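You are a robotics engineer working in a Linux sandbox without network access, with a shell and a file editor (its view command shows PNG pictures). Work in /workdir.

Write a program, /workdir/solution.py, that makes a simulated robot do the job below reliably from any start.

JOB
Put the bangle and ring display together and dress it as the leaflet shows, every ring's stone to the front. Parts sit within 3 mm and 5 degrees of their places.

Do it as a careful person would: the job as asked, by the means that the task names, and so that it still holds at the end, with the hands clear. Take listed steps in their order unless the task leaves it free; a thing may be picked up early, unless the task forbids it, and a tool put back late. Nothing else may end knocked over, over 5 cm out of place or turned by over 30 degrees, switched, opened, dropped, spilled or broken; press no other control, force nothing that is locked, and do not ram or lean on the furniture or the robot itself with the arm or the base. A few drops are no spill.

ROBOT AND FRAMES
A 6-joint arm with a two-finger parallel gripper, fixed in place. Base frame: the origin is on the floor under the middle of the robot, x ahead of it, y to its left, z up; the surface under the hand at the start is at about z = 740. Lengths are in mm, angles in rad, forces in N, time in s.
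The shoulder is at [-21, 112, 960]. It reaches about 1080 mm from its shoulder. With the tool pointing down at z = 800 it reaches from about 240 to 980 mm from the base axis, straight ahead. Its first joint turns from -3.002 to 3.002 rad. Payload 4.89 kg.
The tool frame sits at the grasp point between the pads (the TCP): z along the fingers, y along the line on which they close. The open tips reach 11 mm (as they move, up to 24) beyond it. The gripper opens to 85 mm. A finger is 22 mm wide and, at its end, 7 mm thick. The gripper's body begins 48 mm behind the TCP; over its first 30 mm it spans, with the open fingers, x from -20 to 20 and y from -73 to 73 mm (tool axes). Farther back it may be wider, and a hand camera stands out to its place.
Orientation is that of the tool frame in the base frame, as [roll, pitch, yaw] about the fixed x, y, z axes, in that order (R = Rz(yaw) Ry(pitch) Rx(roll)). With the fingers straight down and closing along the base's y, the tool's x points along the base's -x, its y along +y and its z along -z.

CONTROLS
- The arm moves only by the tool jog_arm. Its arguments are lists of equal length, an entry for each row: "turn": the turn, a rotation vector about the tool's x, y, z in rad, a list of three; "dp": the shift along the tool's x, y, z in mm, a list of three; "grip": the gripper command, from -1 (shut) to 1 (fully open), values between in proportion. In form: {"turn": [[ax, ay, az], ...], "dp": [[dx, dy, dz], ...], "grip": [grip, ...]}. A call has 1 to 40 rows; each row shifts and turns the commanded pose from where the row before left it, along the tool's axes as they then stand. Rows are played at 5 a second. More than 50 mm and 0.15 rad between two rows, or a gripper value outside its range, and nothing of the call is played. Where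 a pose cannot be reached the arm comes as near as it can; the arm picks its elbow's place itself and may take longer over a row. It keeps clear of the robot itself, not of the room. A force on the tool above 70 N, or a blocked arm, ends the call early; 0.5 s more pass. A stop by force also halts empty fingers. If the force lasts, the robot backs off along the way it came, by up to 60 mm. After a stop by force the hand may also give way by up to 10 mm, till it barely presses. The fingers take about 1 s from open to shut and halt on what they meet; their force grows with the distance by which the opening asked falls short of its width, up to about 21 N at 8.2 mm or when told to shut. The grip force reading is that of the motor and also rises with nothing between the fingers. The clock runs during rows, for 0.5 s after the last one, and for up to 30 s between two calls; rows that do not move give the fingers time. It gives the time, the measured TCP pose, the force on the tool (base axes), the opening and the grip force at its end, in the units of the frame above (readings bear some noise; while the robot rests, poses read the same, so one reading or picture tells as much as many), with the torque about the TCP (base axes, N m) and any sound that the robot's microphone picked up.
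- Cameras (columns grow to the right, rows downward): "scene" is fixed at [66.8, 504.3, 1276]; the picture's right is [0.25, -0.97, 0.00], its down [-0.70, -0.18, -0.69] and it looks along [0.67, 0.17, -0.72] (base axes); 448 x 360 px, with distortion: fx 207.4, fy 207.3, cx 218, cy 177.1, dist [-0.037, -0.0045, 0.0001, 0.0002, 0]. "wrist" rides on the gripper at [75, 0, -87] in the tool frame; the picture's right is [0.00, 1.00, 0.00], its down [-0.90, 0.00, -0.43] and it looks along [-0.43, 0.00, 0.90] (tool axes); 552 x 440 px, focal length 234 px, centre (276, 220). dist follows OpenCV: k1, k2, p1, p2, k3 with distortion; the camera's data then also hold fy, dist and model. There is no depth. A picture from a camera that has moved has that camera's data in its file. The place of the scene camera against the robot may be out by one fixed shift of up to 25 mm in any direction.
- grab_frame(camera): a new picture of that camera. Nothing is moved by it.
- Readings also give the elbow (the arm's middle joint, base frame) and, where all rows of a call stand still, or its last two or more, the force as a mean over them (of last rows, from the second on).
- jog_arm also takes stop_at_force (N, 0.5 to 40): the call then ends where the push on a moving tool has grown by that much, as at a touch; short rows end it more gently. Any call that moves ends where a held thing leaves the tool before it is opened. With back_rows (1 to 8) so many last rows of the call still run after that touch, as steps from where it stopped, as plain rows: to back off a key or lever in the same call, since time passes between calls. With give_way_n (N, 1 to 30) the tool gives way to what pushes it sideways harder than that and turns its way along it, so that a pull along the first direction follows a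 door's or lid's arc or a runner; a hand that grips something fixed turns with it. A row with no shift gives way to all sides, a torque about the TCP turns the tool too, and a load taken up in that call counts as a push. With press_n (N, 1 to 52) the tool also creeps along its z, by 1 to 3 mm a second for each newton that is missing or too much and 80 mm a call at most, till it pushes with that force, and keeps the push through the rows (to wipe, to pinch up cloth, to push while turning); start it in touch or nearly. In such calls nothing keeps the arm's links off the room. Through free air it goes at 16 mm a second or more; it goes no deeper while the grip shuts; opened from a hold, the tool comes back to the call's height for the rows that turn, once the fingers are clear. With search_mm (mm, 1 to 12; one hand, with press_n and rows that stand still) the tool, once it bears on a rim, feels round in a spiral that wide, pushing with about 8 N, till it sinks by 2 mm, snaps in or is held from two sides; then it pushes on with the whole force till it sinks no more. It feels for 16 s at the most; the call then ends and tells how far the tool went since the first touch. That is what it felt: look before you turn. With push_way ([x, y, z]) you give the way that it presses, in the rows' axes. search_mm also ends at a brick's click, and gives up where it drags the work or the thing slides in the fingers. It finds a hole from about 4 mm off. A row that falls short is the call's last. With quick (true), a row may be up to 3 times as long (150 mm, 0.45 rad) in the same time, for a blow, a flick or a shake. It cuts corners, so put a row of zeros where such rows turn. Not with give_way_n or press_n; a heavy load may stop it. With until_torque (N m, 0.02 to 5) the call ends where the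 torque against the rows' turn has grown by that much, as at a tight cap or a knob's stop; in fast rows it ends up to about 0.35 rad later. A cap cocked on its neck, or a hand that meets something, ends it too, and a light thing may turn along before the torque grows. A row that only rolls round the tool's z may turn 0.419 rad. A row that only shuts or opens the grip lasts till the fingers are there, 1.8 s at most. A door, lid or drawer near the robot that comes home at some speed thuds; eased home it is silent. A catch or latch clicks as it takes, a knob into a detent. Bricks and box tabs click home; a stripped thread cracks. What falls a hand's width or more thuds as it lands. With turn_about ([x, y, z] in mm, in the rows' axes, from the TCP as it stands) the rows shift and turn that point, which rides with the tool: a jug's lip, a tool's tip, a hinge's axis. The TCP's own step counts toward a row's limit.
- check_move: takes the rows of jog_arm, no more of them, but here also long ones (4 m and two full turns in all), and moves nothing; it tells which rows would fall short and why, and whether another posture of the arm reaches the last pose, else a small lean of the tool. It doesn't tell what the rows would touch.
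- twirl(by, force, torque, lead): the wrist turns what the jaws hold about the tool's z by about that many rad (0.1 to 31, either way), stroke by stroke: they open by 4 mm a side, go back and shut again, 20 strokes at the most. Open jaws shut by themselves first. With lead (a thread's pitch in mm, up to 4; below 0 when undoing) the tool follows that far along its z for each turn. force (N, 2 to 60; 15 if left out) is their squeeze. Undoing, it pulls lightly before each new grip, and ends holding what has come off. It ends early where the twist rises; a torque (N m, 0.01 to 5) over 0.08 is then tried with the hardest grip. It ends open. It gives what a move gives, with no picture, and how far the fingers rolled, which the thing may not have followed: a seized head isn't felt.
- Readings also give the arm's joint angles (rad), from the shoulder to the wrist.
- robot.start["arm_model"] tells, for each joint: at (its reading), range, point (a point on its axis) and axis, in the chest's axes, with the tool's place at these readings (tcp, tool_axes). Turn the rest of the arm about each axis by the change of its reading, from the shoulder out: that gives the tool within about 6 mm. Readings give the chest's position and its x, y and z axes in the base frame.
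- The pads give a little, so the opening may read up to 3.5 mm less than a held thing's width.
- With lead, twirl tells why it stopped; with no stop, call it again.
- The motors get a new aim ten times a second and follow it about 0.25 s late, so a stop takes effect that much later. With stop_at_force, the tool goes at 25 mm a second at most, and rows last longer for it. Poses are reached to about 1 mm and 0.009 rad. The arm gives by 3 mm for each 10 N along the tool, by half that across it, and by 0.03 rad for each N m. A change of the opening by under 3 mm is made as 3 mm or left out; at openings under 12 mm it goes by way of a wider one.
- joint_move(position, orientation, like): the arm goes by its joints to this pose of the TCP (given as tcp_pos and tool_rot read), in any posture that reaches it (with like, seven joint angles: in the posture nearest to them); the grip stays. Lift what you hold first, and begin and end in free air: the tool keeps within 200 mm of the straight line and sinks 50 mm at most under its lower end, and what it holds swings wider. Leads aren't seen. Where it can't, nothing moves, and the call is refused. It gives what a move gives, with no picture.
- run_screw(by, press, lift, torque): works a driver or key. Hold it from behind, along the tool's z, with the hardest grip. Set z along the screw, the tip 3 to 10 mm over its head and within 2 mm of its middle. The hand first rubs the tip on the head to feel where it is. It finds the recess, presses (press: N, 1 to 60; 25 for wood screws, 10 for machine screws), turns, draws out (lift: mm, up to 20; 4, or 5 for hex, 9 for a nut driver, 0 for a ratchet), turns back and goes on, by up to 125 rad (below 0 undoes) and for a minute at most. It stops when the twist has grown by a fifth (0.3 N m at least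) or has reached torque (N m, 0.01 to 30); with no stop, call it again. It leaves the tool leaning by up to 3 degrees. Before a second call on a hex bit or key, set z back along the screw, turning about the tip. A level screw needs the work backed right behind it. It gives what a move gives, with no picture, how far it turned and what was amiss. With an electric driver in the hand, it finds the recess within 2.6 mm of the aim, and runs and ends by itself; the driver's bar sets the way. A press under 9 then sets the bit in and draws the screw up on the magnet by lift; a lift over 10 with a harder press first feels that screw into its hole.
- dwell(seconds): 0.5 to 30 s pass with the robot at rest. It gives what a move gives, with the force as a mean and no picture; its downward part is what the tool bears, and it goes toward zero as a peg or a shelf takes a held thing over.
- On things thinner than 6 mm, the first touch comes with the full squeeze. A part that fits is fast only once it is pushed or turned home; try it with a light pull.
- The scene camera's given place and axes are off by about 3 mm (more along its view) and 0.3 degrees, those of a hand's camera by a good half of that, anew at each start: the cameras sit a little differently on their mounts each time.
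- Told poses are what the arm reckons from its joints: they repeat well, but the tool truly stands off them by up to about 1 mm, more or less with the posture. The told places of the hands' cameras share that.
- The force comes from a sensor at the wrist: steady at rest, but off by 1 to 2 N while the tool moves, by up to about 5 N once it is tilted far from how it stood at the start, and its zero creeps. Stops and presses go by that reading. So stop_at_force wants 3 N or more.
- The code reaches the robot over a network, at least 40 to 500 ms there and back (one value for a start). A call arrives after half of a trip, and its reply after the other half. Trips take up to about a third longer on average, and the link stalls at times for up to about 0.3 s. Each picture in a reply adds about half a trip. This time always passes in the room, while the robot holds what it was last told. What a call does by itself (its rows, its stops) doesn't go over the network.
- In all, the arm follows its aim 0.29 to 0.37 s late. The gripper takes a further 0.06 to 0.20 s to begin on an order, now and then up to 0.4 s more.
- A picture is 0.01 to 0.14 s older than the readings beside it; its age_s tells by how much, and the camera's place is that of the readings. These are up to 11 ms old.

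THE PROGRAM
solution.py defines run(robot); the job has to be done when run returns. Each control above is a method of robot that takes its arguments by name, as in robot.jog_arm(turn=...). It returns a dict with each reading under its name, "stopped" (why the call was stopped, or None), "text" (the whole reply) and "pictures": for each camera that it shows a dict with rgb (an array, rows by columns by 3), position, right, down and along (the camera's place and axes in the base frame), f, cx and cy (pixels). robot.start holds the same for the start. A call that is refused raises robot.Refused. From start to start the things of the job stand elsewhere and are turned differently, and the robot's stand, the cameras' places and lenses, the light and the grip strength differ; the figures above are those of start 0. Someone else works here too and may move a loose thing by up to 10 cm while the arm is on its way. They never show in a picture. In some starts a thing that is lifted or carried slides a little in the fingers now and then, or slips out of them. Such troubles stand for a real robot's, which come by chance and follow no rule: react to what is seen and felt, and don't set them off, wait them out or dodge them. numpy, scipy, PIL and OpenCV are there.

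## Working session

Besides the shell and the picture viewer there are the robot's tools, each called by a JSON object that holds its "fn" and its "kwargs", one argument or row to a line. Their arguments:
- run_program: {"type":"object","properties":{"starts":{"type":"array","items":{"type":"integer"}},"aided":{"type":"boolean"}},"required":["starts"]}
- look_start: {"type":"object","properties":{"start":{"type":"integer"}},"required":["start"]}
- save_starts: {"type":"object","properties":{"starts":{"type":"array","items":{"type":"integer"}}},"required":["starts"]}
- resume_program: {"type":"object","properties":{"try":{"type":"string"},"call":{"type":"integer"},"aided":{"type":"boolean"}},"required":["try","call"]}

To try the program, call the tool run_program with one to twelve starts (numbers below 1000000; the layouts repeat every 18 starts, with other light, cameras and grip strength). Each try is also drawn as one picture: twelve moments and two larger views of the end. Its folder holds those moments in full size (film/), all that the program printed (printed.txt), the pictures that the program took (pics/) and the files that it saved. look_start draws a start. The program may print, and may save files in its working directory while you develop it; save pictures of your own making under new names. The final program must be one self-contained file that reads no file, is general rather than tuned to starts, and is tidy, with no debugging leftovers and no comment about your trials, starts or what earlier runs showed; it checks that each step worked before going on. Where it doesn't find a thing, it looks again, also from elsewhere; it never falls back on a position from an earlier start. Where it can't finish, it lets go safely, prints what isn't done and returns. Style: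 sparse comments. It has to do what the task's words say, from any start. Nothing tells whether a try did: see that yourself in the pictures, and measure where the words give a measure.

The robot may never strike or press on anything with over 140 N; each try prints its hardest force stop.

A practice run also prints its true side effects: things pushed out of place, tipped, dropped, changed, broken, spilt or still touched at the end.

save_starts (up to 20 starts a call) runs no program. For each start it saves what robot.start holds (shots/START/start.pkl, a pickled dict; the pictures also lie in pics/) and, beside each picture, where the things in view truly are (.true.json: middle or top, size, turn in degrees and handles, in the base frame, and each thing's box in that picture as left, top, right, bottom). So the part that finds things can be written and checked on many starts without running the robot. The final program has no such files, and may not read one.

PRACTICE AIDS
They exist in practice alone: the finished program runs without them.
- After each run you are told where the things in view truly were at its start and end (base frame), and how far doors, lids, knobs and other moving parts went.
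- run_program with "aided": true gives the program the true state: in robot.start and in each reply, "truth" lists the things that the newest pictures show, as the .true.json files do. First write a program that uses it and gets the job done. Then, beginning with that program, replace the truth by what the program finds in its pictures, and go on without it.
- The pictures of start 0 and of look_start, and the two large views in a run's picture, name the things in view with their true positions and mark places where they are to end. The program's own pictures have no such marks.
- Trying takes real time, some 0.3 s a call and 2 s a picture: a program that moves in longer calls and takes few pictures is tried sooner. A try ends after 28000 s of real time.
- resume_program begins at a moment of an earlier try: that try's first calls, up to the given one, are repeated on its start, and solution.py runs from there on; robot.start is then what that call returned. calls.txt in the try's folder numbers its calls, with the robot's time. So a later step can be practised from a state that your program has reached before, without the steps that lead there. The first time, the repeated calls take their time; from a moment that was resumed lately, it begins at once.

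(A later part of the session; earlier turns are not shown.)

```bash
cd /workdir && cat src/g_eyes.py
```

```text
# ---------------------------------------------------------------- looking

# How freely a fit may move a part that sits on the stand, in the board's axes.
PLAY = {'post': (2, 2, 6, 2, 2, 2), 'bar': (2, 2, 6, 2, 2, 2), 'cone': (2, 2, 6, 3, 3, 0),
        'bangle': (8, 0.5, 0.5, 0, 4, 4), 'ring': (0.5, 0.5, 3, 3, 3, 20)}
ASKEW = (8, 8, 8, 10, 10, 10)
PLAY_FROM_ABOVE = dict(PLAY, ring=(2, 2, 0.2, 0.5, 0.5, 20))


class NotFound(Trouble):
    """A part is nowhere to be seen."""


class Eyes:
    """Takes the arm to where it can see, and keeps the room's model true."""

    def __init__(self, robot):
        self.robot = robot
        self.arm = Arm(robot)
        self.room = Room(self.arm.links)
        self.planner = Planner(self.arm, self.room)
        self.grey = table_grey([robot.start['pictures']['wrist']])
        self.fix = np.eye(4)
        self.held = self.hold = self.grasp = self.front = self.chart = self.bare = None
        self.done, self.taken_off = set(), []
        self.leaflet, self.board, self.post, self.bar = (Part(kind) for kind in ('leaflet', 'board', 'post', 'bar'))
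        self.bangles = {c: Part('bangle', c) for step in BANGLE_STEPS for c in step}
        self.cones = [Part('cone', size, pin=pin) for pin, size in enumerate(CONE_ROW)]
        self.rings = {c: Part('ring', c, pin=pin) for pin, c in enumerate(RING_ROW)}
        self.kit = [self.post, self.bar, *self.bangles.values(), *self.cones, *self.rings.values()]
        self.room.parts = [self.leaflet, self.board] + self.kit

    def go(self, T):
        """Takes the hand, and what it holds, round everything to the pose T."""
        goal = self.arm.links.inverse(T, 0.0)
        load = None if self.held is None else apply(self.hold, self.held.skin)
        for _ in range(6):
            path = self.room.allows(goal) and Route(self.room, self.arm.q, goal, self.arm.width, load).find()
            if not path:
                if goal is not None:
                    self.room.bar(goal, self.arm.q)
                break
            refused = self.arm.refused(path)
            if refused is None:
                stopped = self.arm.run_path(path, T)
                if not stopped:
                    return
                if 'left the tool' not in stopped:
                    refused = self.arm.q
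                    self.arm.retrace()
                    self.room.bar(refused, self.arm.q)
                raise Trouble(f'the arm was stopped: {stopped}')
            log('BARRED', refused)
            self.room.bar(refused, self.arm.q)
        raise Trouble('there is no free way for the arm')

    def rise(self):
        height = TABLE + 330 - self.arm.T[2, 3]
        if height > 5:
            self.go(self.arm.links.forward(self.room.raised(self.arm.q, height)))

    def load(self):
        return [] if self.held is None else self.held.solids(self.arm.T @ self.hold)

    def develop(self, picture, tool, width):
        view = View(picture, self.grey, tool, width)
        view.camera = view.told @ self.fix
        return view

    def look(self, T=None):
        if T is not None:
            self.go(T)
        return self.develop(self.robot.grab_frame(camera='wrist')['pictures']['wrist'], self.arm.T, self.arm.width)

    def views_of(self, points, span, count, ignore=(), unlike=(), **options):
        """Pictures of the points from count different sides, and unlike the given ones."""
        views = []
        load = None if self.held is None else apply(self.hold, self.held.skin)
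        for _ in range(count):
            for longer in (1.0, 1.25, 1.6, 2.2):
                T = self.planner.viewpoint(points, span * longer, load, ignore, [v.tool for v in (*unlike, *views)], **options)
                if T is not None:
                    views.append(self.look(T).masking(self.load()))
                    break
        return views

    def overhead(self, point, yaws):
        """Pictures from high over a point, or as near to it as the arm goes."""
        base, views = self.arm.links.base, []
        out = (point - base) * (1, 1, 0)
        for yaw in yaws:
            for radius in np.clip(np.linalg.norm(out), 480, 720) - np.array([0, 60, -60, 120]):
                T = flat(*(base + radius * unit(out))[:2], heading(out) + 180 + yaw, 360) @ DOWN
                if self.planner.comfort(T) is not None and min(self.room.gap(T, 85, self.room.solids())) > 15:
                    views.append(self.look(T).masking(self.load()))
                    break
        return views

    # The board, and the stand that grows on it.

    def find_board(self):
        """Finds the board and the leaflet; returns the pictures taken for it."""
        start, board = self.robot.start['pictures'], self.board
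        first = self.develop(start['wrist'], self.arm.T, self.arm.width)
        views = [View(start['scene'], table_grey([start['scene']])), first]
        ahead = self.arm.T[:3, 3] - self.arm.links.base
        self.arm.line(shift(z=max(TABLE + 360 - self.arm.T[2, 3], 0)) @ self.arm.T)
        for swing in (0, 35, -35, 70, -70):
            spots = Chart(views, self.arm.links.base * (1, 1, 0), 1050, 7).spots(board.shape, flat(0, 0, 0), 180, 1)
            if spots and spots[0][0] > 0.3:
                above = self.overhead(spots[0][1][:3, 3], (-135, -45, 45, 135))
                self.grey = table_grey([v.picture for v in above])
                above = [self.develop(v.picture, v.tool, v.width) for v in above]
                T = refine(board.shape, spots[0][1], above, radii=(10, 7, 4, 3, 2))
                if support(board.shape, T, above, slack=2.5)[0] > 0.6:
                    board.T = T
                    self.leaflet.T = find_leaflet(above + [self.develop(first.picture, first.tool, first.width)])
                    return above
            views += self.overhead(self.arm.links.base + apply(spin(Z, swing), ahead), (0, 120))
        raise Trouble('the board was not found')

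    def calibrate(self, views):
        """Finds the camera's true aim from the board and its true place from the pads, and then the board's front."""
        board, others = self.board, self.room.solids((self.board,))

        def there(x):
            return board.T @ nudge(np.array([x[0], x[1], 0, 0, 0, x[2]]))

        x = solve(lambda x: [(v, board.shape, inv(v.told @ nudge(x[3:])) @ there(x)) for v in views],
                  (10, 10, 10, 2.5, 2.5, 2.5, 0.25, 0.25, 0.25), (5, 3, 2, 2), others)
        self.fix, T = nudge(x[3:]), there(x)
        steady = View(dict(views[0].picture, rgb=np.percentile([v.rgb for v in views], 75, axis=0)), self.grey)
        move = solve(lambda move: [(steady, OPEN_PADS, inv(self.arm.mount @ pose(move) @ self.fix))], (2, 2, 2), (5, 3, 2, 2))
        log('calibrate', x, move)
        if np.linalg.norm(move) < 3:
            self.fix = pose(move) @ self.fix
        for view in views:
            view.camera = view.told @ self.fix

        def pins(T):
            tops = np.array([(x, PIN_Y, BOARD_TOP + PIN_HEIGHT - 1) for x in PIN_X if x])
            around = tops[:, None] + circle(9, 0, 8)
            return sum((np.abs(sample(v.rgb, v.project(apply(T, tops)))
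                               - np.median(sample(v.rgb, v.project(apply(T, around))), axis=1)).sum(1)
                        * sample(v.open, v.project(apply(T, tops)))).sum() for v in views)

        board.T = max((T, T @ spin(Z, 180)), key=pins)

    def stand(self, without=None):
        """The board and the parts plugged into it."""
        return [self.board] + [p for p in (self.post, self.bar, *self.cones) if p.mounted and p is not without]

    def joined(self, parts):
        """The parts as one shape in the board's frame."""
        return [moved(s, inv(self.board.T) @ p.T) for p in parts for s in p.shape]

    def move_stand(self, T):
        """Moves the model of the board, and of all that it bears, to the pose T."""
        D = T @ inv(self.board.T)
        self.board.T = T
        for part in self.kit:
            if part.mounted:
                part.T = D @ part.T

    def track(self, seen, share):
        """Lets the model of the stand follow, by this share, the pose in which one view has shown the board."""
        T = blend(self.board.T, seen, share)
        self.move_stand(flat(*T[:2, 3], heading(T[:3, 0])))

    def align(self, view, point, parts, needed):
        """The board's pose as the view shows these parts of the stand near a point; None if they are not surely there."""
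        solids, others = self.joined(parts), self.room.solids(parts) + self.load()
        # Under an uneven load the bar leans a little.
        spread = (2, 2, 1, 0.2, 0.2, 0.3) if self.board in parts else (4, 3, 2, 0.2, 1.2, 0.6)
        seen = refine(solids, self.board.T, [view], spread, pose(point, self.board.T[:3, :3]), (8, 6, 4, 3, 2), others)
        off, share = apply(seen @ inv(self.board.T), point) - point, anchored(solids, seen, [view], others)
        log(' align', round(share, 2), off, np.degrees(rotvec(seen @ inv(self.board.T)))[2:])
        if share < needed or np.linalg.norm(off) > (8 if point[2] > TABLE + BOARD_TOP + POST_BODY else 5):
            return None
        # A shift this large is no error of the view: the stand has been nudged.
        self.track(seen, 0.75 * ramp(np.linalg.norm(off[:2]), 3, 5))
        return seen

    def measure_stand(self, without=None):
        """Measures afresh where the stand is, from high up; tells whether it had moved."""
        board, before = self.board, self.board.T
        shapes = self.joined(self.stand(without)), board.shape
        riders = [board] + [p for p in self.kit if p.mounted]

        def fit(guesses, views):
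            others = self.room.solids(riders)
            fits = [(anchored(solids, T, views, others, 1.8), T) for solids in shapes for guess in guesses
                    for T in [refine(solids, guess, views, radii=(10, 7, 4, 3, 2), others=others)]]
            share, T = max(fits, key=lambda found: found[0])
            log(' stand', np.round([f[0] for f in fits], 2), (T - board.T)[:2, 3], np.degrees(rotvec(T @ inv(board.T)))[2:])
            if share >= 0.5:
                self.move_stand(T)
            return share >= 0.5

        for yaws in ((-45, 135), (45, -135), (0, 180)):
            self.rise()
            views = self.overhead(board.T[:3, 3], yaws)
            spots = Chart(views, board.T[:3, 3], 400, 5).spots(board.shape, flat(0, 0, 0), 180, 2)
            if fit([board.T] + [T if T[:3, 0] @ board.T[:3, 0] > 0 else T @ spin(Z, 180) for _, T in spots], views):
                if near(board, before, 5):
                    self.move_stand(blend(before, board.T, 0.35))
                    return False
                corners = apply(board.T, board.shape[0].corners)
                if fit([board.T], views + self.views_of(corners, 300, 2, riders, tilts=(10, 25, 0, -10))):
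                    return True
        raise Trouble('the board was not found again')

    # The parts.

    @staticmethod
    def lose(part, last):
        part.T, part.mounted, part.last = None, False, last[:3, 3]

    def rate(self, part, guess, views, spread=ON_TABLE, frame=None, radii=(7, 5, 3, 2, 2)):
        """Fits a part near the guess; returns how well the views bear it out, and its pose."""
        others = self.room.solids((part,))
        T = refine(part.shape, guess, views, spread, frame, radii, others)
        if part.kind in ('bangle', 'cone'):
            T = T @ spin(Z, heading(T[:3, :3].T @ guess[:3, 0]))
        share, count = support(part.shape, T, views, others)
        return share * count / (count + 8), T

    def best_fit(self, part, guesses, views, play):
        """The best fit from the most promising of the guesses, as (share, pose)."""
        others = self.room.solids((part,))
        guesses = sorted(guesses, key=lambda T: -support(part.shape, T, views, others, 2.5)[0])[:3]
        return max((self.rate(part, T, views, play, pose(T[:3, 3], self.board.T[:3, :3])) for T in guesses),
                   key=lambda fit: fit[0])

    def sight(self, part, views, needed=0.4, plays=PLAY):
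        """Fits a part to close views of the place where it is thought to be; tells whether it is there."""
        guesses = [part.T]
        if part.kind == 'ring':
            band = part.T
            if not part.mounted:
                bands = [refine(part.shape[:1], pose(p) @ band, views, (30, 30, 0, 0, 0, 0))
                         for p in (0 * Z, *circle(3.5, 0, 5))]
                band = max(bands, key=lambda T: support(part.shape[:1], T, views)[0])
            guesses = [band @ spin(Z, yaw) for yaw in range(0, 360, 15)]
        elif part.kind == 'bangle' and part.mounted:
            guesses = [pose(x * self.board.T[:3, 0]) @ part.T for x in range(-15, 16, 3)]
        share, T = self.best_fit(part, guesses, views, plays[part.kind] if part.mounted else ON_TABLE)
        log(' sight', part, round(share, 2), (T - part.T)[:3, 3], np.degrees(rotvec(T @ inv(part.T))))
        if share > needed:
            part.T = T
        return share > needed

    def remote(self, T):
        """A penalty for places outside the kit's ground, where other people's things lie."""
        return self.room.stray([T[:3, 3]]) / 250

    def table_chart(self, views, centre, half, cell):
        return Chart(views, centre, half, cell, self.room.solids()[1:], [self.front] + self.room.walls)

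    def board_chart(self, views):
        sides = [self.board.T @ spin(Z, yaw) @ shift(self.board.shape[0].half[yaw // 90 % 2]) for yaw in range(0, 360, 90)]
        return Chart(views, apply(self.board.T, BOARD_TOP * Z), 240, 2.5, self.room.solids((self.board,))[1:], sides)

    def candidates(self, part, chart, count, fallen=False, beyond=300):
        """Places in the chart, at most so far beyond the kit's ground, where the part may lie; best first, as (merit, pose)."""
        known, found = self.room.solids((part,)), []
        twins = [p.T for p in self.kit if p.kind == part.kind and p is not part and p.T is not None]
        for rest, yaws in filter(None, (resting(part.kind, part.variant, state) for state in {False, fallen})):
            for score, T in chart.spots(part.shape, shift(z=chart.centre[2]) @ rest, yaws, count):
                if self.room.stray([T[:3, 3]]) < beyond and distance(known, apply(T, part.skin)).min() > -4:
                    near = nearest_views(chart.views, T[:3, 3], 5)
                    share, T = self.rate(part, T, near, radii=(4, 3, 2, 2))
                    if all(apart(T, twin) > 18 for twin in twins):
                        found.append((share + score - misfit(part, T, near, known), T))
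        found.sort(key=lambda place: np.linalg.norm(place[1][:3, 3] - chart.centre) / 1500 + self.remote(place[1]) - place[0])
        log(' candidates', part, [(round(float(m), 2), T[:2, 3].round()) for m, T in found])
        return found

    def perches(self, part):
        """The free places on the stand where a part may have come to rest."""
        if part.kind == 'bangle':
            places = [on_bar(x) for x in range(-126, 127, 4) if abs(x) > 28 and self.bar.mounted]
        elif part.kind == 'ring':
            places = [on_cone(c.pin) @ spin(Z, yaw) for c in self.cones if c.mounted for yaw in range(0, 360, 20)]
        else:
            places = [home(part)] if part is not self.bar or self.post.mounted else []
        taken = [p.T for p in self.kit if p.kind == part.kind and p.mounted and p is not part]
        return [self.board.T @ T for T in places if all(apart(self.board.T @ T, other) > 12 for other in taken)]

    def confirm(self, part, T, mounted=False):
        """Takes a close look at a likely place; tells whether the part is there."""
        part.T, part.mounted = T, mounted
        points = apply(T, part.skin)
        span = 150 + 0.5 * np.linalg.norm(np.ptp(points, axis=0))
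        tilts = (-20, -10, 0, 52) if part.kind == 'cone' else (0, -8, 38, 46, 10, 25, 52)
        views = self.views_of(points, span, 1, (part,), tilts=tilts)
        seen = self.sight(part, views, 0.54 if part.kind == 'ring' else 0.48)
        if not seen or misfit(part, part.T, views, self.room.solids((part,))) > 0.2:
            part.T, part.mounted = None, False
        return part.T is not None

    def examine(self, part, point):
        """Looks from three sides at a place where the part may lean on something; tells whether it is there."""
        size, others = np.linalg.norm(np.ptp(part.skin, axis=0)), self.room.solids((part,))
        views = self.views_of(point + circle(size / 3, 0, 6), 150 + 0.6 * size, 3, (part,))
        if len(views) > 1:
            share, T = self.best_fit(part, filling(part, views, point, others), views, ASKEW)
            level = (0.52 if part.kind == 'ring' else 0.42) if part.T is None else self.rate(part, part.T, views)[0]
            crossed = [p for p in self.room.parts if p is not part and p.T is not None
                       and distance(p.solids(), apply(T, part.skin)).min() < -5]
            knocked = [p for p in crossed if share > 0.7 and p in self.kit and not p.mounted and p.kind != part.kind]
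            log(' examine', part, round(share, 2), round(level, 2), T[:3, 3], T[2, :3], [str(p) for p in crossed])
            on_table = (inv(self.front) @ T)[0, 3] < 12
            if share > level + 0.08 and on_table and crossed == knocked and misfit(part, T, views, others) < 0.2:
                part.T = max((T @ S for S in lookalikes('bar')), key=lambda T: T[2, 2]) if part is self.bar else T
                for other in knocked:
                    self.lose(other, other.T)
        return part.T is not None

    def find_mortise(self):
        """Looks at the loose bar from both sides, and rolls its model if the mortise shows as a dark square."""
        bar, views = self.bar, []
        bar.T = max((bar.T @ S for S in lookalikes('bar')), key=lambda T: T[2, 2])
        for side in (bar.T[:3, 1], -bar.T[:3, 1]):
            yaws = heading(side) + np.array([0, 15, -15, 30, -30])
            views += self.views_of(bar.T[None, :3, 3] + side * BLOCK / 2, 190, 1, (bar,), yaws=yaws, tilts=(-22, -30, -12, -2))
        if views and not self.sight(bar, views):
            self.lose(bar, bar.T)
            raise Trouble('the bar is not where it was')
        darks = [(0.3, bar.T)]
        for view, T in itertools.product(views, [bar.T @ spin(X, roll) for roll in (90, 180, 270)]):
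            hole, face = (view.project(apply(T, circle(radius, -BLOCK / 2))) for radius in (4, 16))
            if angle(view.camera[:3, 3] - apply(T, -BLOCK / 2 * Z), -T[:3, 2]) < 72 and sample(view.open, hole).min() > 0.9:
                darks.append((np.median(sample(view.light, face)) - np.median(sample(view.light, hole)), T))
        log(' mortise', [(round(float(dark), 2), round(T[2, 2])) for dark, T in darks[1:]])
        bar.T = max(darks, key=lambda found: found[0])[1]

    def sweeps(self, centre):
        """Pictures of ever more of the table, each lot with the middle and half width of what it shows."""
        yield self.views_of(centre[None], 280, 2, self.kit, tilts=(5, -3, 46, 15, 25)), centre, 260
        yield self.views_of(centre[None], 380, 2, self.kit, tilts=(40, 52, 25)), centre, 400
        middle = self.board.T[:3, 3]
        yield self.views_of(middle[None] + 90 * Z, 300, 3, self.kit, tilts=(25, 10, 40)), middle, 300
        for point in sorted(middle + circle(330, 0, 7), key=lambda p: np.linalg.norm(p - centre)):
            if self.room.stray([point]) < 150:
                yield self.views_of(point[None], 340, 2, self.kit), point, 330

    def find(self, part):
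        """Looks for a part: round where it was last seen, on the stand, and then all over the table."""
        log('FIND', part, part.last)
        tried, examined = [], []
        centre = self.board.T[:3, 3] if part.last is None else np.array([*part.last[:2], TABLE])
        for views, centre, half in self.sweeps(centre):
            charts = self.table_chart(views, centre, half, 2.5), self.board_chart(views)
            likely = [(merit - 0.25, T, False) for chart in charts
                      for merit, T in self.candidates(part, chart, 4, True) if merit > 0.5]
            if views and self.perches(part):
                share, T = self.best_fit(part, self.perches(part), views, PLAY[part.kind])
                likely += [(share, T, True)] if share > 0.35 else []
            for _, T, mounted in sorted(likely, key=lambda place: self.remote(place[1]) - place[0])[:3]:
                if sum(apart(T, other) < 12 for other in tried) < 2:
                    tried.append(T)
                    if self.confirm(part, T, mounted):
                        points = apply(part.T, part.skin)
                        if not mounted and distance(self.room.solids((part,)), points + 4 * Z).min() < 3:
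                            self.examine(part, points.mean(0))
                        return
            rest, yaws = resting(part.kind, part.variant)
            patches = [spot for chart in charts for spot in chart.spots(part.shape, shift(z=chart.centre[2]) @ rest, yaws, 2)]
            log(' patches', [(round(score, 2), T[:3, 3].round()) for score, T in patches])
            for score, T in sorted(patches, key=lambda spot: self.remote(spot[1]) - spot[0])[:2]:
                if score > 0.12 and self.remote(T) < 1 and all(apart(T, other) > 30 for other in examined):
                    examined.append(T)
                    if self.examine(part, T[:3, 3] + 10 * Z):
                        return
        raise NotFound(f'the {part} was not found')

    def recount(self):
        """Looks again at each loose part, in case one has been taken for another or has moved, and finds what is missing."""
        for part in self.kit:
            if part.T is not None and not part.mounted:
                part.last = part.T[:3, 3]
                self.confirm(part, part.T)
        self.find_missing(self.kit)

    def find_missing(self, parts):
        for part in parts:
            if part.T is None:
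                with suppress(NotFound):
                    self.find(part)

    def search(self, views):
        """Looks for all parts in the views, large ones first; returns the likely places of each."""
        centre, places = self.board.T[:3, 3], {}
        for part in self.kit:
            part.T = None
        for parts, beyond in ((self.kit[:-len(self.rings)], 400), (self.rings.values(), 60)):
            chart = self.table_chart(views, centre, 620, 3)
            for part in parts:
                found = self.candidates(part, chart, {'cone': 8, 'ring': 10}.get(part.kind, 5), beyond=beyond)
                places[part] = [place for place in found if place[0] > 0.4]
                if places[part] and places[part][0][0] > 0.7:
                    part.T = places[part][0][1]
            self.room.mark_ground()
        self.room.walls = find_walls(views, self.room.solids()[1:], centre, self.front, self.arm.links.base) or self.room.walls
        return places

    def survey(self):
        """Finds the table, the board, the leaflet and as many of the parts as can be seen."""
        views, board, base = self.find_board(), self.board, self.arm.links.base
        self.front = find_front([view.masking(self.room.solids()[1:]) for view in views], board.T[:3, 3], base)
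        for side in (self.front[:3, 1], -self.front[:3, 1]):
            point = board.T[:3, 3] + 180 * side
            views += self.overhead(point, [heading(side) - heading(point - base)])
        self.search(views)
        views += self.views_of(apply(board.T, board.shape[0].corners), 270, 4, (board,), tilts=(10, 25, 0, -10))
        self.calibrate(views)
        for kinds in (('post', 'bar', 'cone'), ('bangle', 'ring')):
            seen = [p.T[:3, 3] for p in self.kit if p.kind in kinds and p.T is not None]
            if seen:
                views += self.views_of(np.median(seen, axis=0)[None], 340, 3, self.kit)
        for part, places in self.search(views).items():
            if part.kind == 'ring' or part.T is None:
                any(self.confirm(part, T) for _, T in places)
        self.find_missing(self.kit)
        self.room.mark_ground()
        solids = [s for p in self.kit if p.T is not None for s in p.solids()]
        self.chart = Chart(views, board.T[:3, 3], 620, 5, solids, [self.front] + self.room.walls)
        self.bare = self.chart.bare(solids)
```

```bash
cd /workdir && cat src/h_hands.py
```

```text
# ---------------------------------------------------------------- handling

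# How freely a part that slides may turn between the pads, about the tool's axes.
IN_HAND = {'post': (0, 4, 0), 'bar': (0, 4, 0), 'cone': (0.3, 5, 0.3), 'ring': (0.5, 3, 10)}


def lift_off(part):
    """How far a part has to be lifted to come free."""
    return 55.0 if part.kind == 'ring' and part.mounted else 25.0


class NoPlan(Trouble):
    """No grasp serves both ends of a move."""


class Hands(Eyes):
    """Picks things up and sets them down, looking before and after."""

    def settle(self, T, force=14):
        """A short straight move that ends if it meets anything."""
        stopped = self.arm.line(T, step=5, rest=2, stop_at_force=force)
        if stopped:
            raise Trouble(f'the hand was stopped: {stopped}')

    def fits(self, T):
        """Whether the hand has room at the tool pose T."""
        things, table = self.room.gap(T, self.arm.width, self.room.solids())
        return things > -2 and table > -1

    def holding(self):
        return self.held is not None and abs(self.arm.width - self.grasp.span) < 5

    def feel_hold(self, view, fresh=False):
        """Checks that the part is still held, and how; after a fresh grip small corrections count as well."""
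        part, arm = self.held, self.arm
        if not self.holding():
            raise Trouble(f'the {part} is not in the fingers')
        now, pads = arm.T @ self.hold, arm.T @ shift(z=tip(self.grasp.span) - 8)
        others = self.room.solids()
        expected = support(part.shape, now, [view], others)[1]

        def fit(guess, ways):
            T = self.rate(part, guess, [view], np.array(ways), pads)[1]
            share, count = support(part.shape, T, [view], others)
            sunk = distance(others, apply(T, part.skin)).min() < -3
            return (not sunk) * share * count / max(count, expected, 12), T

        # One view tells depth badly, so a part counts as slid or tilted only if it then fits clearly better.
        across = np.cross(Y, unit((apply(self.hold, part.skin.mean(0)) - arm.mount[:3, 3]) * (1, 0, 1)))
        steady = [(0, 0.6, 0, 0, 0, 0), (*across, 0, 0, 0)]
        if part.kind == 'ring':
            steady.append((0, 0, 0, *10 * self.hold[:3, 2]))
        fits = [fit(now, steady)]
        if part.kind == 'bangle':
            fits += [fit(pose(pads[:3, :3] @ across * step) @ now, steady) for step in (-6, 6)]
        else:
            free = np.diag((3, 0.6, 3, *IN_HAND[part.kind]))
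            fits.append(fit(now, free))
            if max(share for share, _ in fits) < 0.6:
                slides = [pads @ shift(x, 0, z) @ spin(Y, turn) @ inv(pads) @ now
                          for x, z, turn in itertools.product(range(-15, 16, 5), range(-25, 21, 5), range(-24, 25, 12))]
                slides.sort(key=lambda T: -support(part.shape, T, [view], others, 2.5)[0])
                fits.append(max((fit(T, free) for T in slides[:4]), key=lambda found: found[0]))
        best = int(np.argmax([max(fits[0][0], 0.45)] + [share - cost for (share, _), cost in zip(fits[1:], (0.2, 0.25))]))
        share, T = fits[best]
        log(' hold', part, 'w', arm.width, best, np.round([f[0] for f in fits], 2), (inv(pads) @ T @ inv(now) @ pads)[:3, 3], np.degrees(rotvec(inv(pads) @ T @ inv(now) @ pads)))
        if share > 0.45:
            slid = best or apart(now, T) > 2.5 or np.degrees(np.linalg.norm(rotvec(inv(now) @ T))) > 7
            self.hold = inv(arm.T) @ blend(now, T, 1.0 if slid else 0.5 * fresh)

    def approach(self, part, grasp):
        """Brings the open hand before the part, looking twice; tells whether the part lies as planned."""
        arm, planned = self.arm, part.T
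        if grasp.opening < arm.width - 2:
            arm.jaws(grasp.opening)
        self.go(planned @ grasp.at @ shift(z=-60))
        if grasp.opening >= arm.width - 2:
            arm.jaws(grasp.opening)
        for back in (60, 30):
            if back == 30:
                self.settle(part.T @ grasp.at @ shift(z=-back))
            seen = self.sight(part, [self.look()], plays=PLAY_FROM_ABOVE)
            if not (seen and near(part, planned, 5)):
                arm.line(planned @ grasp.at @ shift(z=-60))
                if not seen:
                    self.lose(part, planned)
                    raise Trouble(f'the {part} is not where it was')
                return False
        return True

    def pick(self, part, planning):
        """Takes hold of the part as planning() proposes, and returns the goal that goes with that grasp."""
        arm = self.arm
        for _ in range(4):
            plan = planning()
            if plan is None:
                raise NoPlan(f'no grasp suits the {part}')
            _, grasp, part.T, goal = plan
            log('pick', part, round(plan[0], 1), 'tilt', round(angle((part.T @ grasp.at)[:3, 2], -Z)), round(angle((goal @ grasp.at)[:3, 2], -Z)))
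            if self.approach(part, grasp):
                break
        else:
            raise Trouble(f'the {part} does not stay where it is seen')
        T = part.T @ grasp.at
        self.settle(T @ shift(z=-30))
        if arm.line(T, stop_at_force=10) and apart(arm.T, T) > 2.5:
            arm.line(T @ shift(z=-60))
            self.lose(part, part.T)
            raise Trouble(f'the hand met something on its way to the {part}')
        log('  at', (inv(T) @ arm.T)[:3, 3], arm.force)
        arm.jaws(0)
        if arm.width > grasp.span + 1:
            arm.jaws(0)
        log('  shut', arm.width, arm.reply.get('grip_force'), arm.force)
        # The pads centre the part between them and square it to their faces.
        off = inv(arm.T) @ T
        self.hold = shift(off[0, 3], 0, off[2, 3]) @ spin(Y, np.degrees(rotvec(off)[1])) @ inv(grasp.shut)
        self.held, self.grasp = part, grasp
        self.lose(part, part.T)
        if not self.holding():
            raise Trouble(f'the fingers missed the {part}')
        return goal

    def lift(self, height=25.0):
        self.settle(shift(z=height) @ self.arm.aim, 30)
        self.feel_hold(self.look(), fresh=True)

    def release(self, mounted):
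        """Lets go, draws the hand back as far as there is room, and checks that the part has stayed behind."""
        part, arm = self.held, self.arm
        things = self.room.solids()
        part.T, part.mounted, self.held = arm.T @ self.hold, mounted, None
        # Flat faces can cling to the pads, so these parts get all the opening there is room for.
        wide = range(85, int(self.grasp.opening), -5) if part.kind in ('post', 'bar') else ()
        arm.jaws(next((w for w in wide if min(self.room.gap(arm.aim, w, things)) > 2), self.grasp.opening))
        least = min(self.room.gap(arm.aim, arm.width, things)[0], 2) - 3
        steps = [arm.aim @ shift(z=-back) for back in (0, 2, 6, 12, 20, 30, 42, 54, 60, 60)]
        arm.follow(list(itertools.takewhile(lambda T: self.room.gap(T, arm.width, things)[0] > least, steps)))
        if apart(part.T, arm.T @ self.hold) > 25:
            view, opening = self.look(), arm.width
            along, behind = (self.rate(part, T, [view], (3, 3, 3, 3, 3, 3))[0] for T in (arm.T @ self.hold, part.T))
            log(' released', round(along, 2), round(behind, 2))
            if along > max(behind + 0.1, 0.45):
                arm.jaws(0)
                if abs(arm.width - self.grasp.span) < 5:
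                    self.held = part
                    self.lose(part, part.T)
                    raise Trouble(f'the {part} came away with the hand')
                arm.jaws(opening)

    def free_spots(self, part, fallen=False):
        """Resting poses on bare table within the kit's ground, handiest first."""
        rest, yaws = resting(part.kind, part.variant, fallen)
        things, base = self.room.solids((part,)), self.arm.links.base
        now = self.arm.T[:3, 3] if part.T is None else part.T[:3, 3]
        spots = []
        for x, y in self.chart.xy[::6, ::6].reshape(-1, 2):
            for yaw in range(0, max(yaws, 1), 45):
                T = flat(x, y, yaw) @ rest
                P = apply(T, part.skin[::7])
                if sample(self.bare, self.chart.cells(P)).min() > 25 and self.room.on_ground(P):
                    room, reach = distance(things, P).min(), np.linalg.norm((T[:3, 3] - base)[:2])
                    if room > 22:
                        spots.append((abs(reach - 620) + 0.4 * np.linalg.norm(T[:3, 3] - now) - 5 * room, T))
        return [T for _, T in sorted(spots, key=lambda spot: spot[0])]

    def set_down(self, goal):
        part, arm = self.held, self.arm
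        self.feel_hold(self.look(shift(z=30) @ goal @ inv(self.hold)))
        T = goal @ inv(self.hold)
        if not self.fits(T):
            raise Trouble(f'the {part} has slid in the fingers')
        arm.line(shift(z=6) @ T, step=5, stop_at_force=8)
        arm.line(shift(z=-3) @ T, step=3, stop_at_force=4)
        self.release(False)
        part.T = pose((part.T - goal)[:3, 3] * (1, 1, 0)) @ goal

    def put_aside(self):
        """Sets the held part down as it should lie if the hold allows, or else lets go of it just above the table."""
        part, grasp = self.held, self.grasp.like(inv(self.hold))
        spots, rest = self.free_spots(part)[:48], resting(part.kind, part.variant)[0]
        slants = [pose(R=(spin(Z, yaw) @ DOWN @ spin(Y, tilt) @ self.hold)[:3, :3])
                  for yaw in range(0, 360, 45) for tilt in (0, 25, -25)]
        anyhow = [inv(rest) @ shift(z=-apply(R, part.skin)[:, 2].min()) @ R for R in slants]
        for turns, drop, i in itertools.product((lookalikes(part.kind), anyhow), (0, 6, 15, 30), range(0, len(spots), 6)):
            poses = [shift(z=drop) @ T @ S for T in spots[i:i + 6] for S in turns]
            found = self.planner.stance(part, grasp, poses, [30 * Z])
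            if found is not None:
                self.set_down(found[1])
                if drop or turns is anyhow:
                    self.lose(part, part.T)
                return
        raise Trouble(f'there is no place to put the {part} down')

    def relocate(self, part, spots):
        height = lift_off(part)
        there = self.pick(part, lambda: self.planner.transfer(part, 'move', spots, [30 * Z], []))
        self.lift(height)
        self.set_down(there)

    def make_room(self, part):
        """Takes a cone that is in the way of the part off the stand, or first its ring; tells whether it could."""
        for cone in sorted((c for c in self.cones if c.mounted and c.pin != part.pin), key=lambda c: apart(c.T, part.T)):
            ring = self.rings[RING_ROW[cone.pin]]
            other = ring if ring.mounted else cone
            spots = self.free_spots(other)[:16]
            if apart(cone.T, part.T) < 130 and self.planner.transfer(other, 'move', spots, [30 * Z], []):
                self.done.discard(other)
                self.taken_off.append(other)
                self.relocate(other, spots)
                return True
        return False

    def shove(self, part):
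        """With shut fingers, pushes a part that no grasp suits towards open ground, or draws a ring on its edge over."""
        arm, things, points = self.arm, self.room.solids((part,)), apply(part.T, part.skin)
        rises, middle = np.arange(20, 130, 15.0), points.mean(0)
        on_board = points[:, 2].min() > TABLE + BOARD_TOP - 8

        def worth(way):
            if on_edge(part):
                return 2 * abs(way @ part.T[:3, 2])
            headroom = (distance(things, middle + way + rises[:, None] * Z, 120) - 0.8 * rises).min()
            outward = np.linalg.norm(middle + way - apply(self.board.T, 15 * Y)) * on_board
            bare = min(sample(self.bare, self.chart.cells(points + way)).min(), 15)
            return 0.3 * headroom + 0.6 * outward + bare + min(np.linalg.norm(way), 40) / 10

        stroke = self.planner.best_stroke(part, worth)
        cramped = stroke is None or on_board and apart(*stroke) < 40 and not on_edge(part)
        if cramped and self.make_room(part) or stroke is None:
            return
        start, end = stroke
        arm.jaws(0)
        self.go(drawn_off(start))
        if on_edge(part):
            self.settle(shift(z=6) @ start)
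            arm.line(shift(z=-5) @ start, step=1.5, stop_at_force=4)
            arm.line(shift(z=-1.2) @ arm.aim)
            arm.line(pose((end - start)[:3, 3]) @ arm.aim, step=5, stop_at_force=15)
            jammed = False
        else:
            jammed = arm.line(start, step=3, stop_at_force=5) or arm.line(end, step=2.5, stop_at_force=6)
            arm.line(pose(3 * unit((start - end)[:3, 3])) @ arm.aim)
        arm.line(drawn_off(arm.aim))
        if jammed:
            self.measure_stand()

    def right(self, part):
        """Lays a ring flat, or sets a cone or the bar down upright or on an edge from which it tips the right way."""
        if part.kind == 'ring':
            return self.shove(part)
        spots = self.free_spots(part)[:24]
        if part.kind == 'bar':
            roll = 90 * round(angle(part.T[:3, 2], Z) / 90)
            upright, lying = [], [T @ spin(X, way * roll) for T in spots for way in (1, -1)]
            tipped = [T @ shift(z=6.7) @ spin(X, way * (roll - 65)) for T in spots for way in (1, -1)]
        else:
            upright, lying = spots[:8], self.free_spots(part, True)[:40]
            edge = shift(CONE_RADIUS) @ spin(Y, 22) @ shift(-CONE_RADIUS)
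            tipped = [T @ spin(Z, yaw) @ edge for T in spots[:3] for yaw in range(0, 360, 45)]
        handier = (T for T in lying if self.planner.transfer(part, 'move', tipped, [30 * Z], [], T))
        for goals in (upright, tipped, itertools.islice(handier, 8)):
            with suppress(NoPlan):
                return self.relocate(part, list(goals))
        self.shove(part)

    def take(self, part, use, goal, way, base):
        """Picks the part up for a goal on the board, by way of a handier place if need be; returns the goal."""
        def planning(start=None):
            return self.planner.transfer(part, use, [self.board.T @ goal], [self.board.T[:3, :3] @ way], base, start)

        def merit(start=None):
            plan = planning(start)
            return -60.0 if plan is None else plan[0]

        direct = merit()
        if direct < (0 if part.mounted else 14):
            rated = ((merit(T), T) for T in self.free_spots(part)[:80])
            better = list(itertools.islice((spot for spot in rated if spot[0] > direct + 6), 24))
            top = max((gain for gain, _ in better), default=0)
            log(' take', part, round(direct, 1), len(better), round(top, 1))
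            with suppress(NoPlan):
                self.relocate(part, [T for gain, T in better if gain > top - 2.5][:12])
        return inv(self.board.T) @ self.pick(part, planning)

    def aim_at(self, goal, needed):
        """Looks at the held part and the stand; returns the tool pose for the goal, or None if the stand has moved."""
        view = self.look()
        self.feel_hold(view)
        seen = self.align(view, (self.board.T @ goal)[:3, 3], self.stand(), needed)
        if seen is None:
            return None
        # One view is about as exact as the model, so the two are averaged unless they clearly differ.
        known, shown = self.board.T @ goal, seen @ goal
        trust = 0.5 + 0.4 * ramp(np.linalg.norm((shown - known)[:2, 3]), 1.5, 3.5)
        if self.held.kind != 'bangle':
            self.track(seen, 0.7 * trust)
        return blend(known, shown, trust) @ inv(self.hold)

    def carry(self, goal, way):
        """Brings the held part to a shift of way from its goal on the board; returns the goal's tool pose."""
        needed = 0.4 if self.held.kind in ('bangle', 'post') else 0.55
        for _ in range(5):
            planned = self.board.T @ goal @ inv(self.hold)
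            if not self.fits(planned):
                raise Trouble(f'the {self.held} cannot be fitted as it is held')
            self.go(pose(self.board.T[:3, :3] @ way) @ planned)
            T = self.aim_at(goal, needed)
            if T is None:
                self.measure_stand()
                needed = max(needed - 0.3, 0)
            elif apart(T, planned) < 6 and self.fits(T):
                return T
        raise Trouble(f'the {self.held} cannot be lined up')

    def plug(self, T, lead, force, search):
        """Lowers the held part onto its tenon or pin, lead deep, to the tool pose T; tells whether it went home."""
        arm = self.arm

        def push(force):
            arm.line(shift(z=-force / 3 - 3) @ T, step=3, stop_at_force=force)
            log('  push', force, (arm.T - T)[:3, 3], arm.force)
            return (arm.T - T)[2, 3]

        self.settle(shift(z=lead + 5) @ T)
        if push(6) > lead / 2 and self.holding():
            arm.follow([arm.aim] * 2, press_n=12, search_mm=search, push_way=(arm.aim[:3, :3].T @ -Z).tolist())
            log('  search', arm.reply['stopped'], (arm.T - T)[:3, 3], arm.force)
        T = pose((arm.T - T)[:3, 3] * (1, 1, 0)) @ T
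        seated = self.holding() and (arm.T - T)[2, 3] < lead - 4 and push(force) < 3
        arm.line(arm.T)
        return seated

    def free_hand(self):
        """After a mishap: draws the hand clear, and puts down what it still holds."""
        part, arm = self.held, self.arm
        if part is None:
            return
        arm.jaws(0)
        if not self.holding():
            self.release(False)
            self.lose(part, part.T)
            return
        x, y, z = (inv(self.board.T @ home(self.bar)) @ arm.T @ self.hold)[:3, 3]
        if part.kind == 'bangle' and abs(x) < BAR_HALF + 12 and np.hypot(y, z) < 16:
            if abs(x) < BAR_HALF - 8:
                return self.release(True)
            self.settle(pose(self.board.T[:3, 0] * np.sign(x) * 30) @ arm.aim)
        else:
            load = apply(arm.T @ self.hold, part.skin)
            height = next((h for h in range(0, 70, 10) if distance(self.room.solids(), load + h * Z).min() > 9), 30)
            self.settle(shift(z=height) @ arm.aim, 30)
        self.feel_hold(self.look())
        self.put_aside()
```

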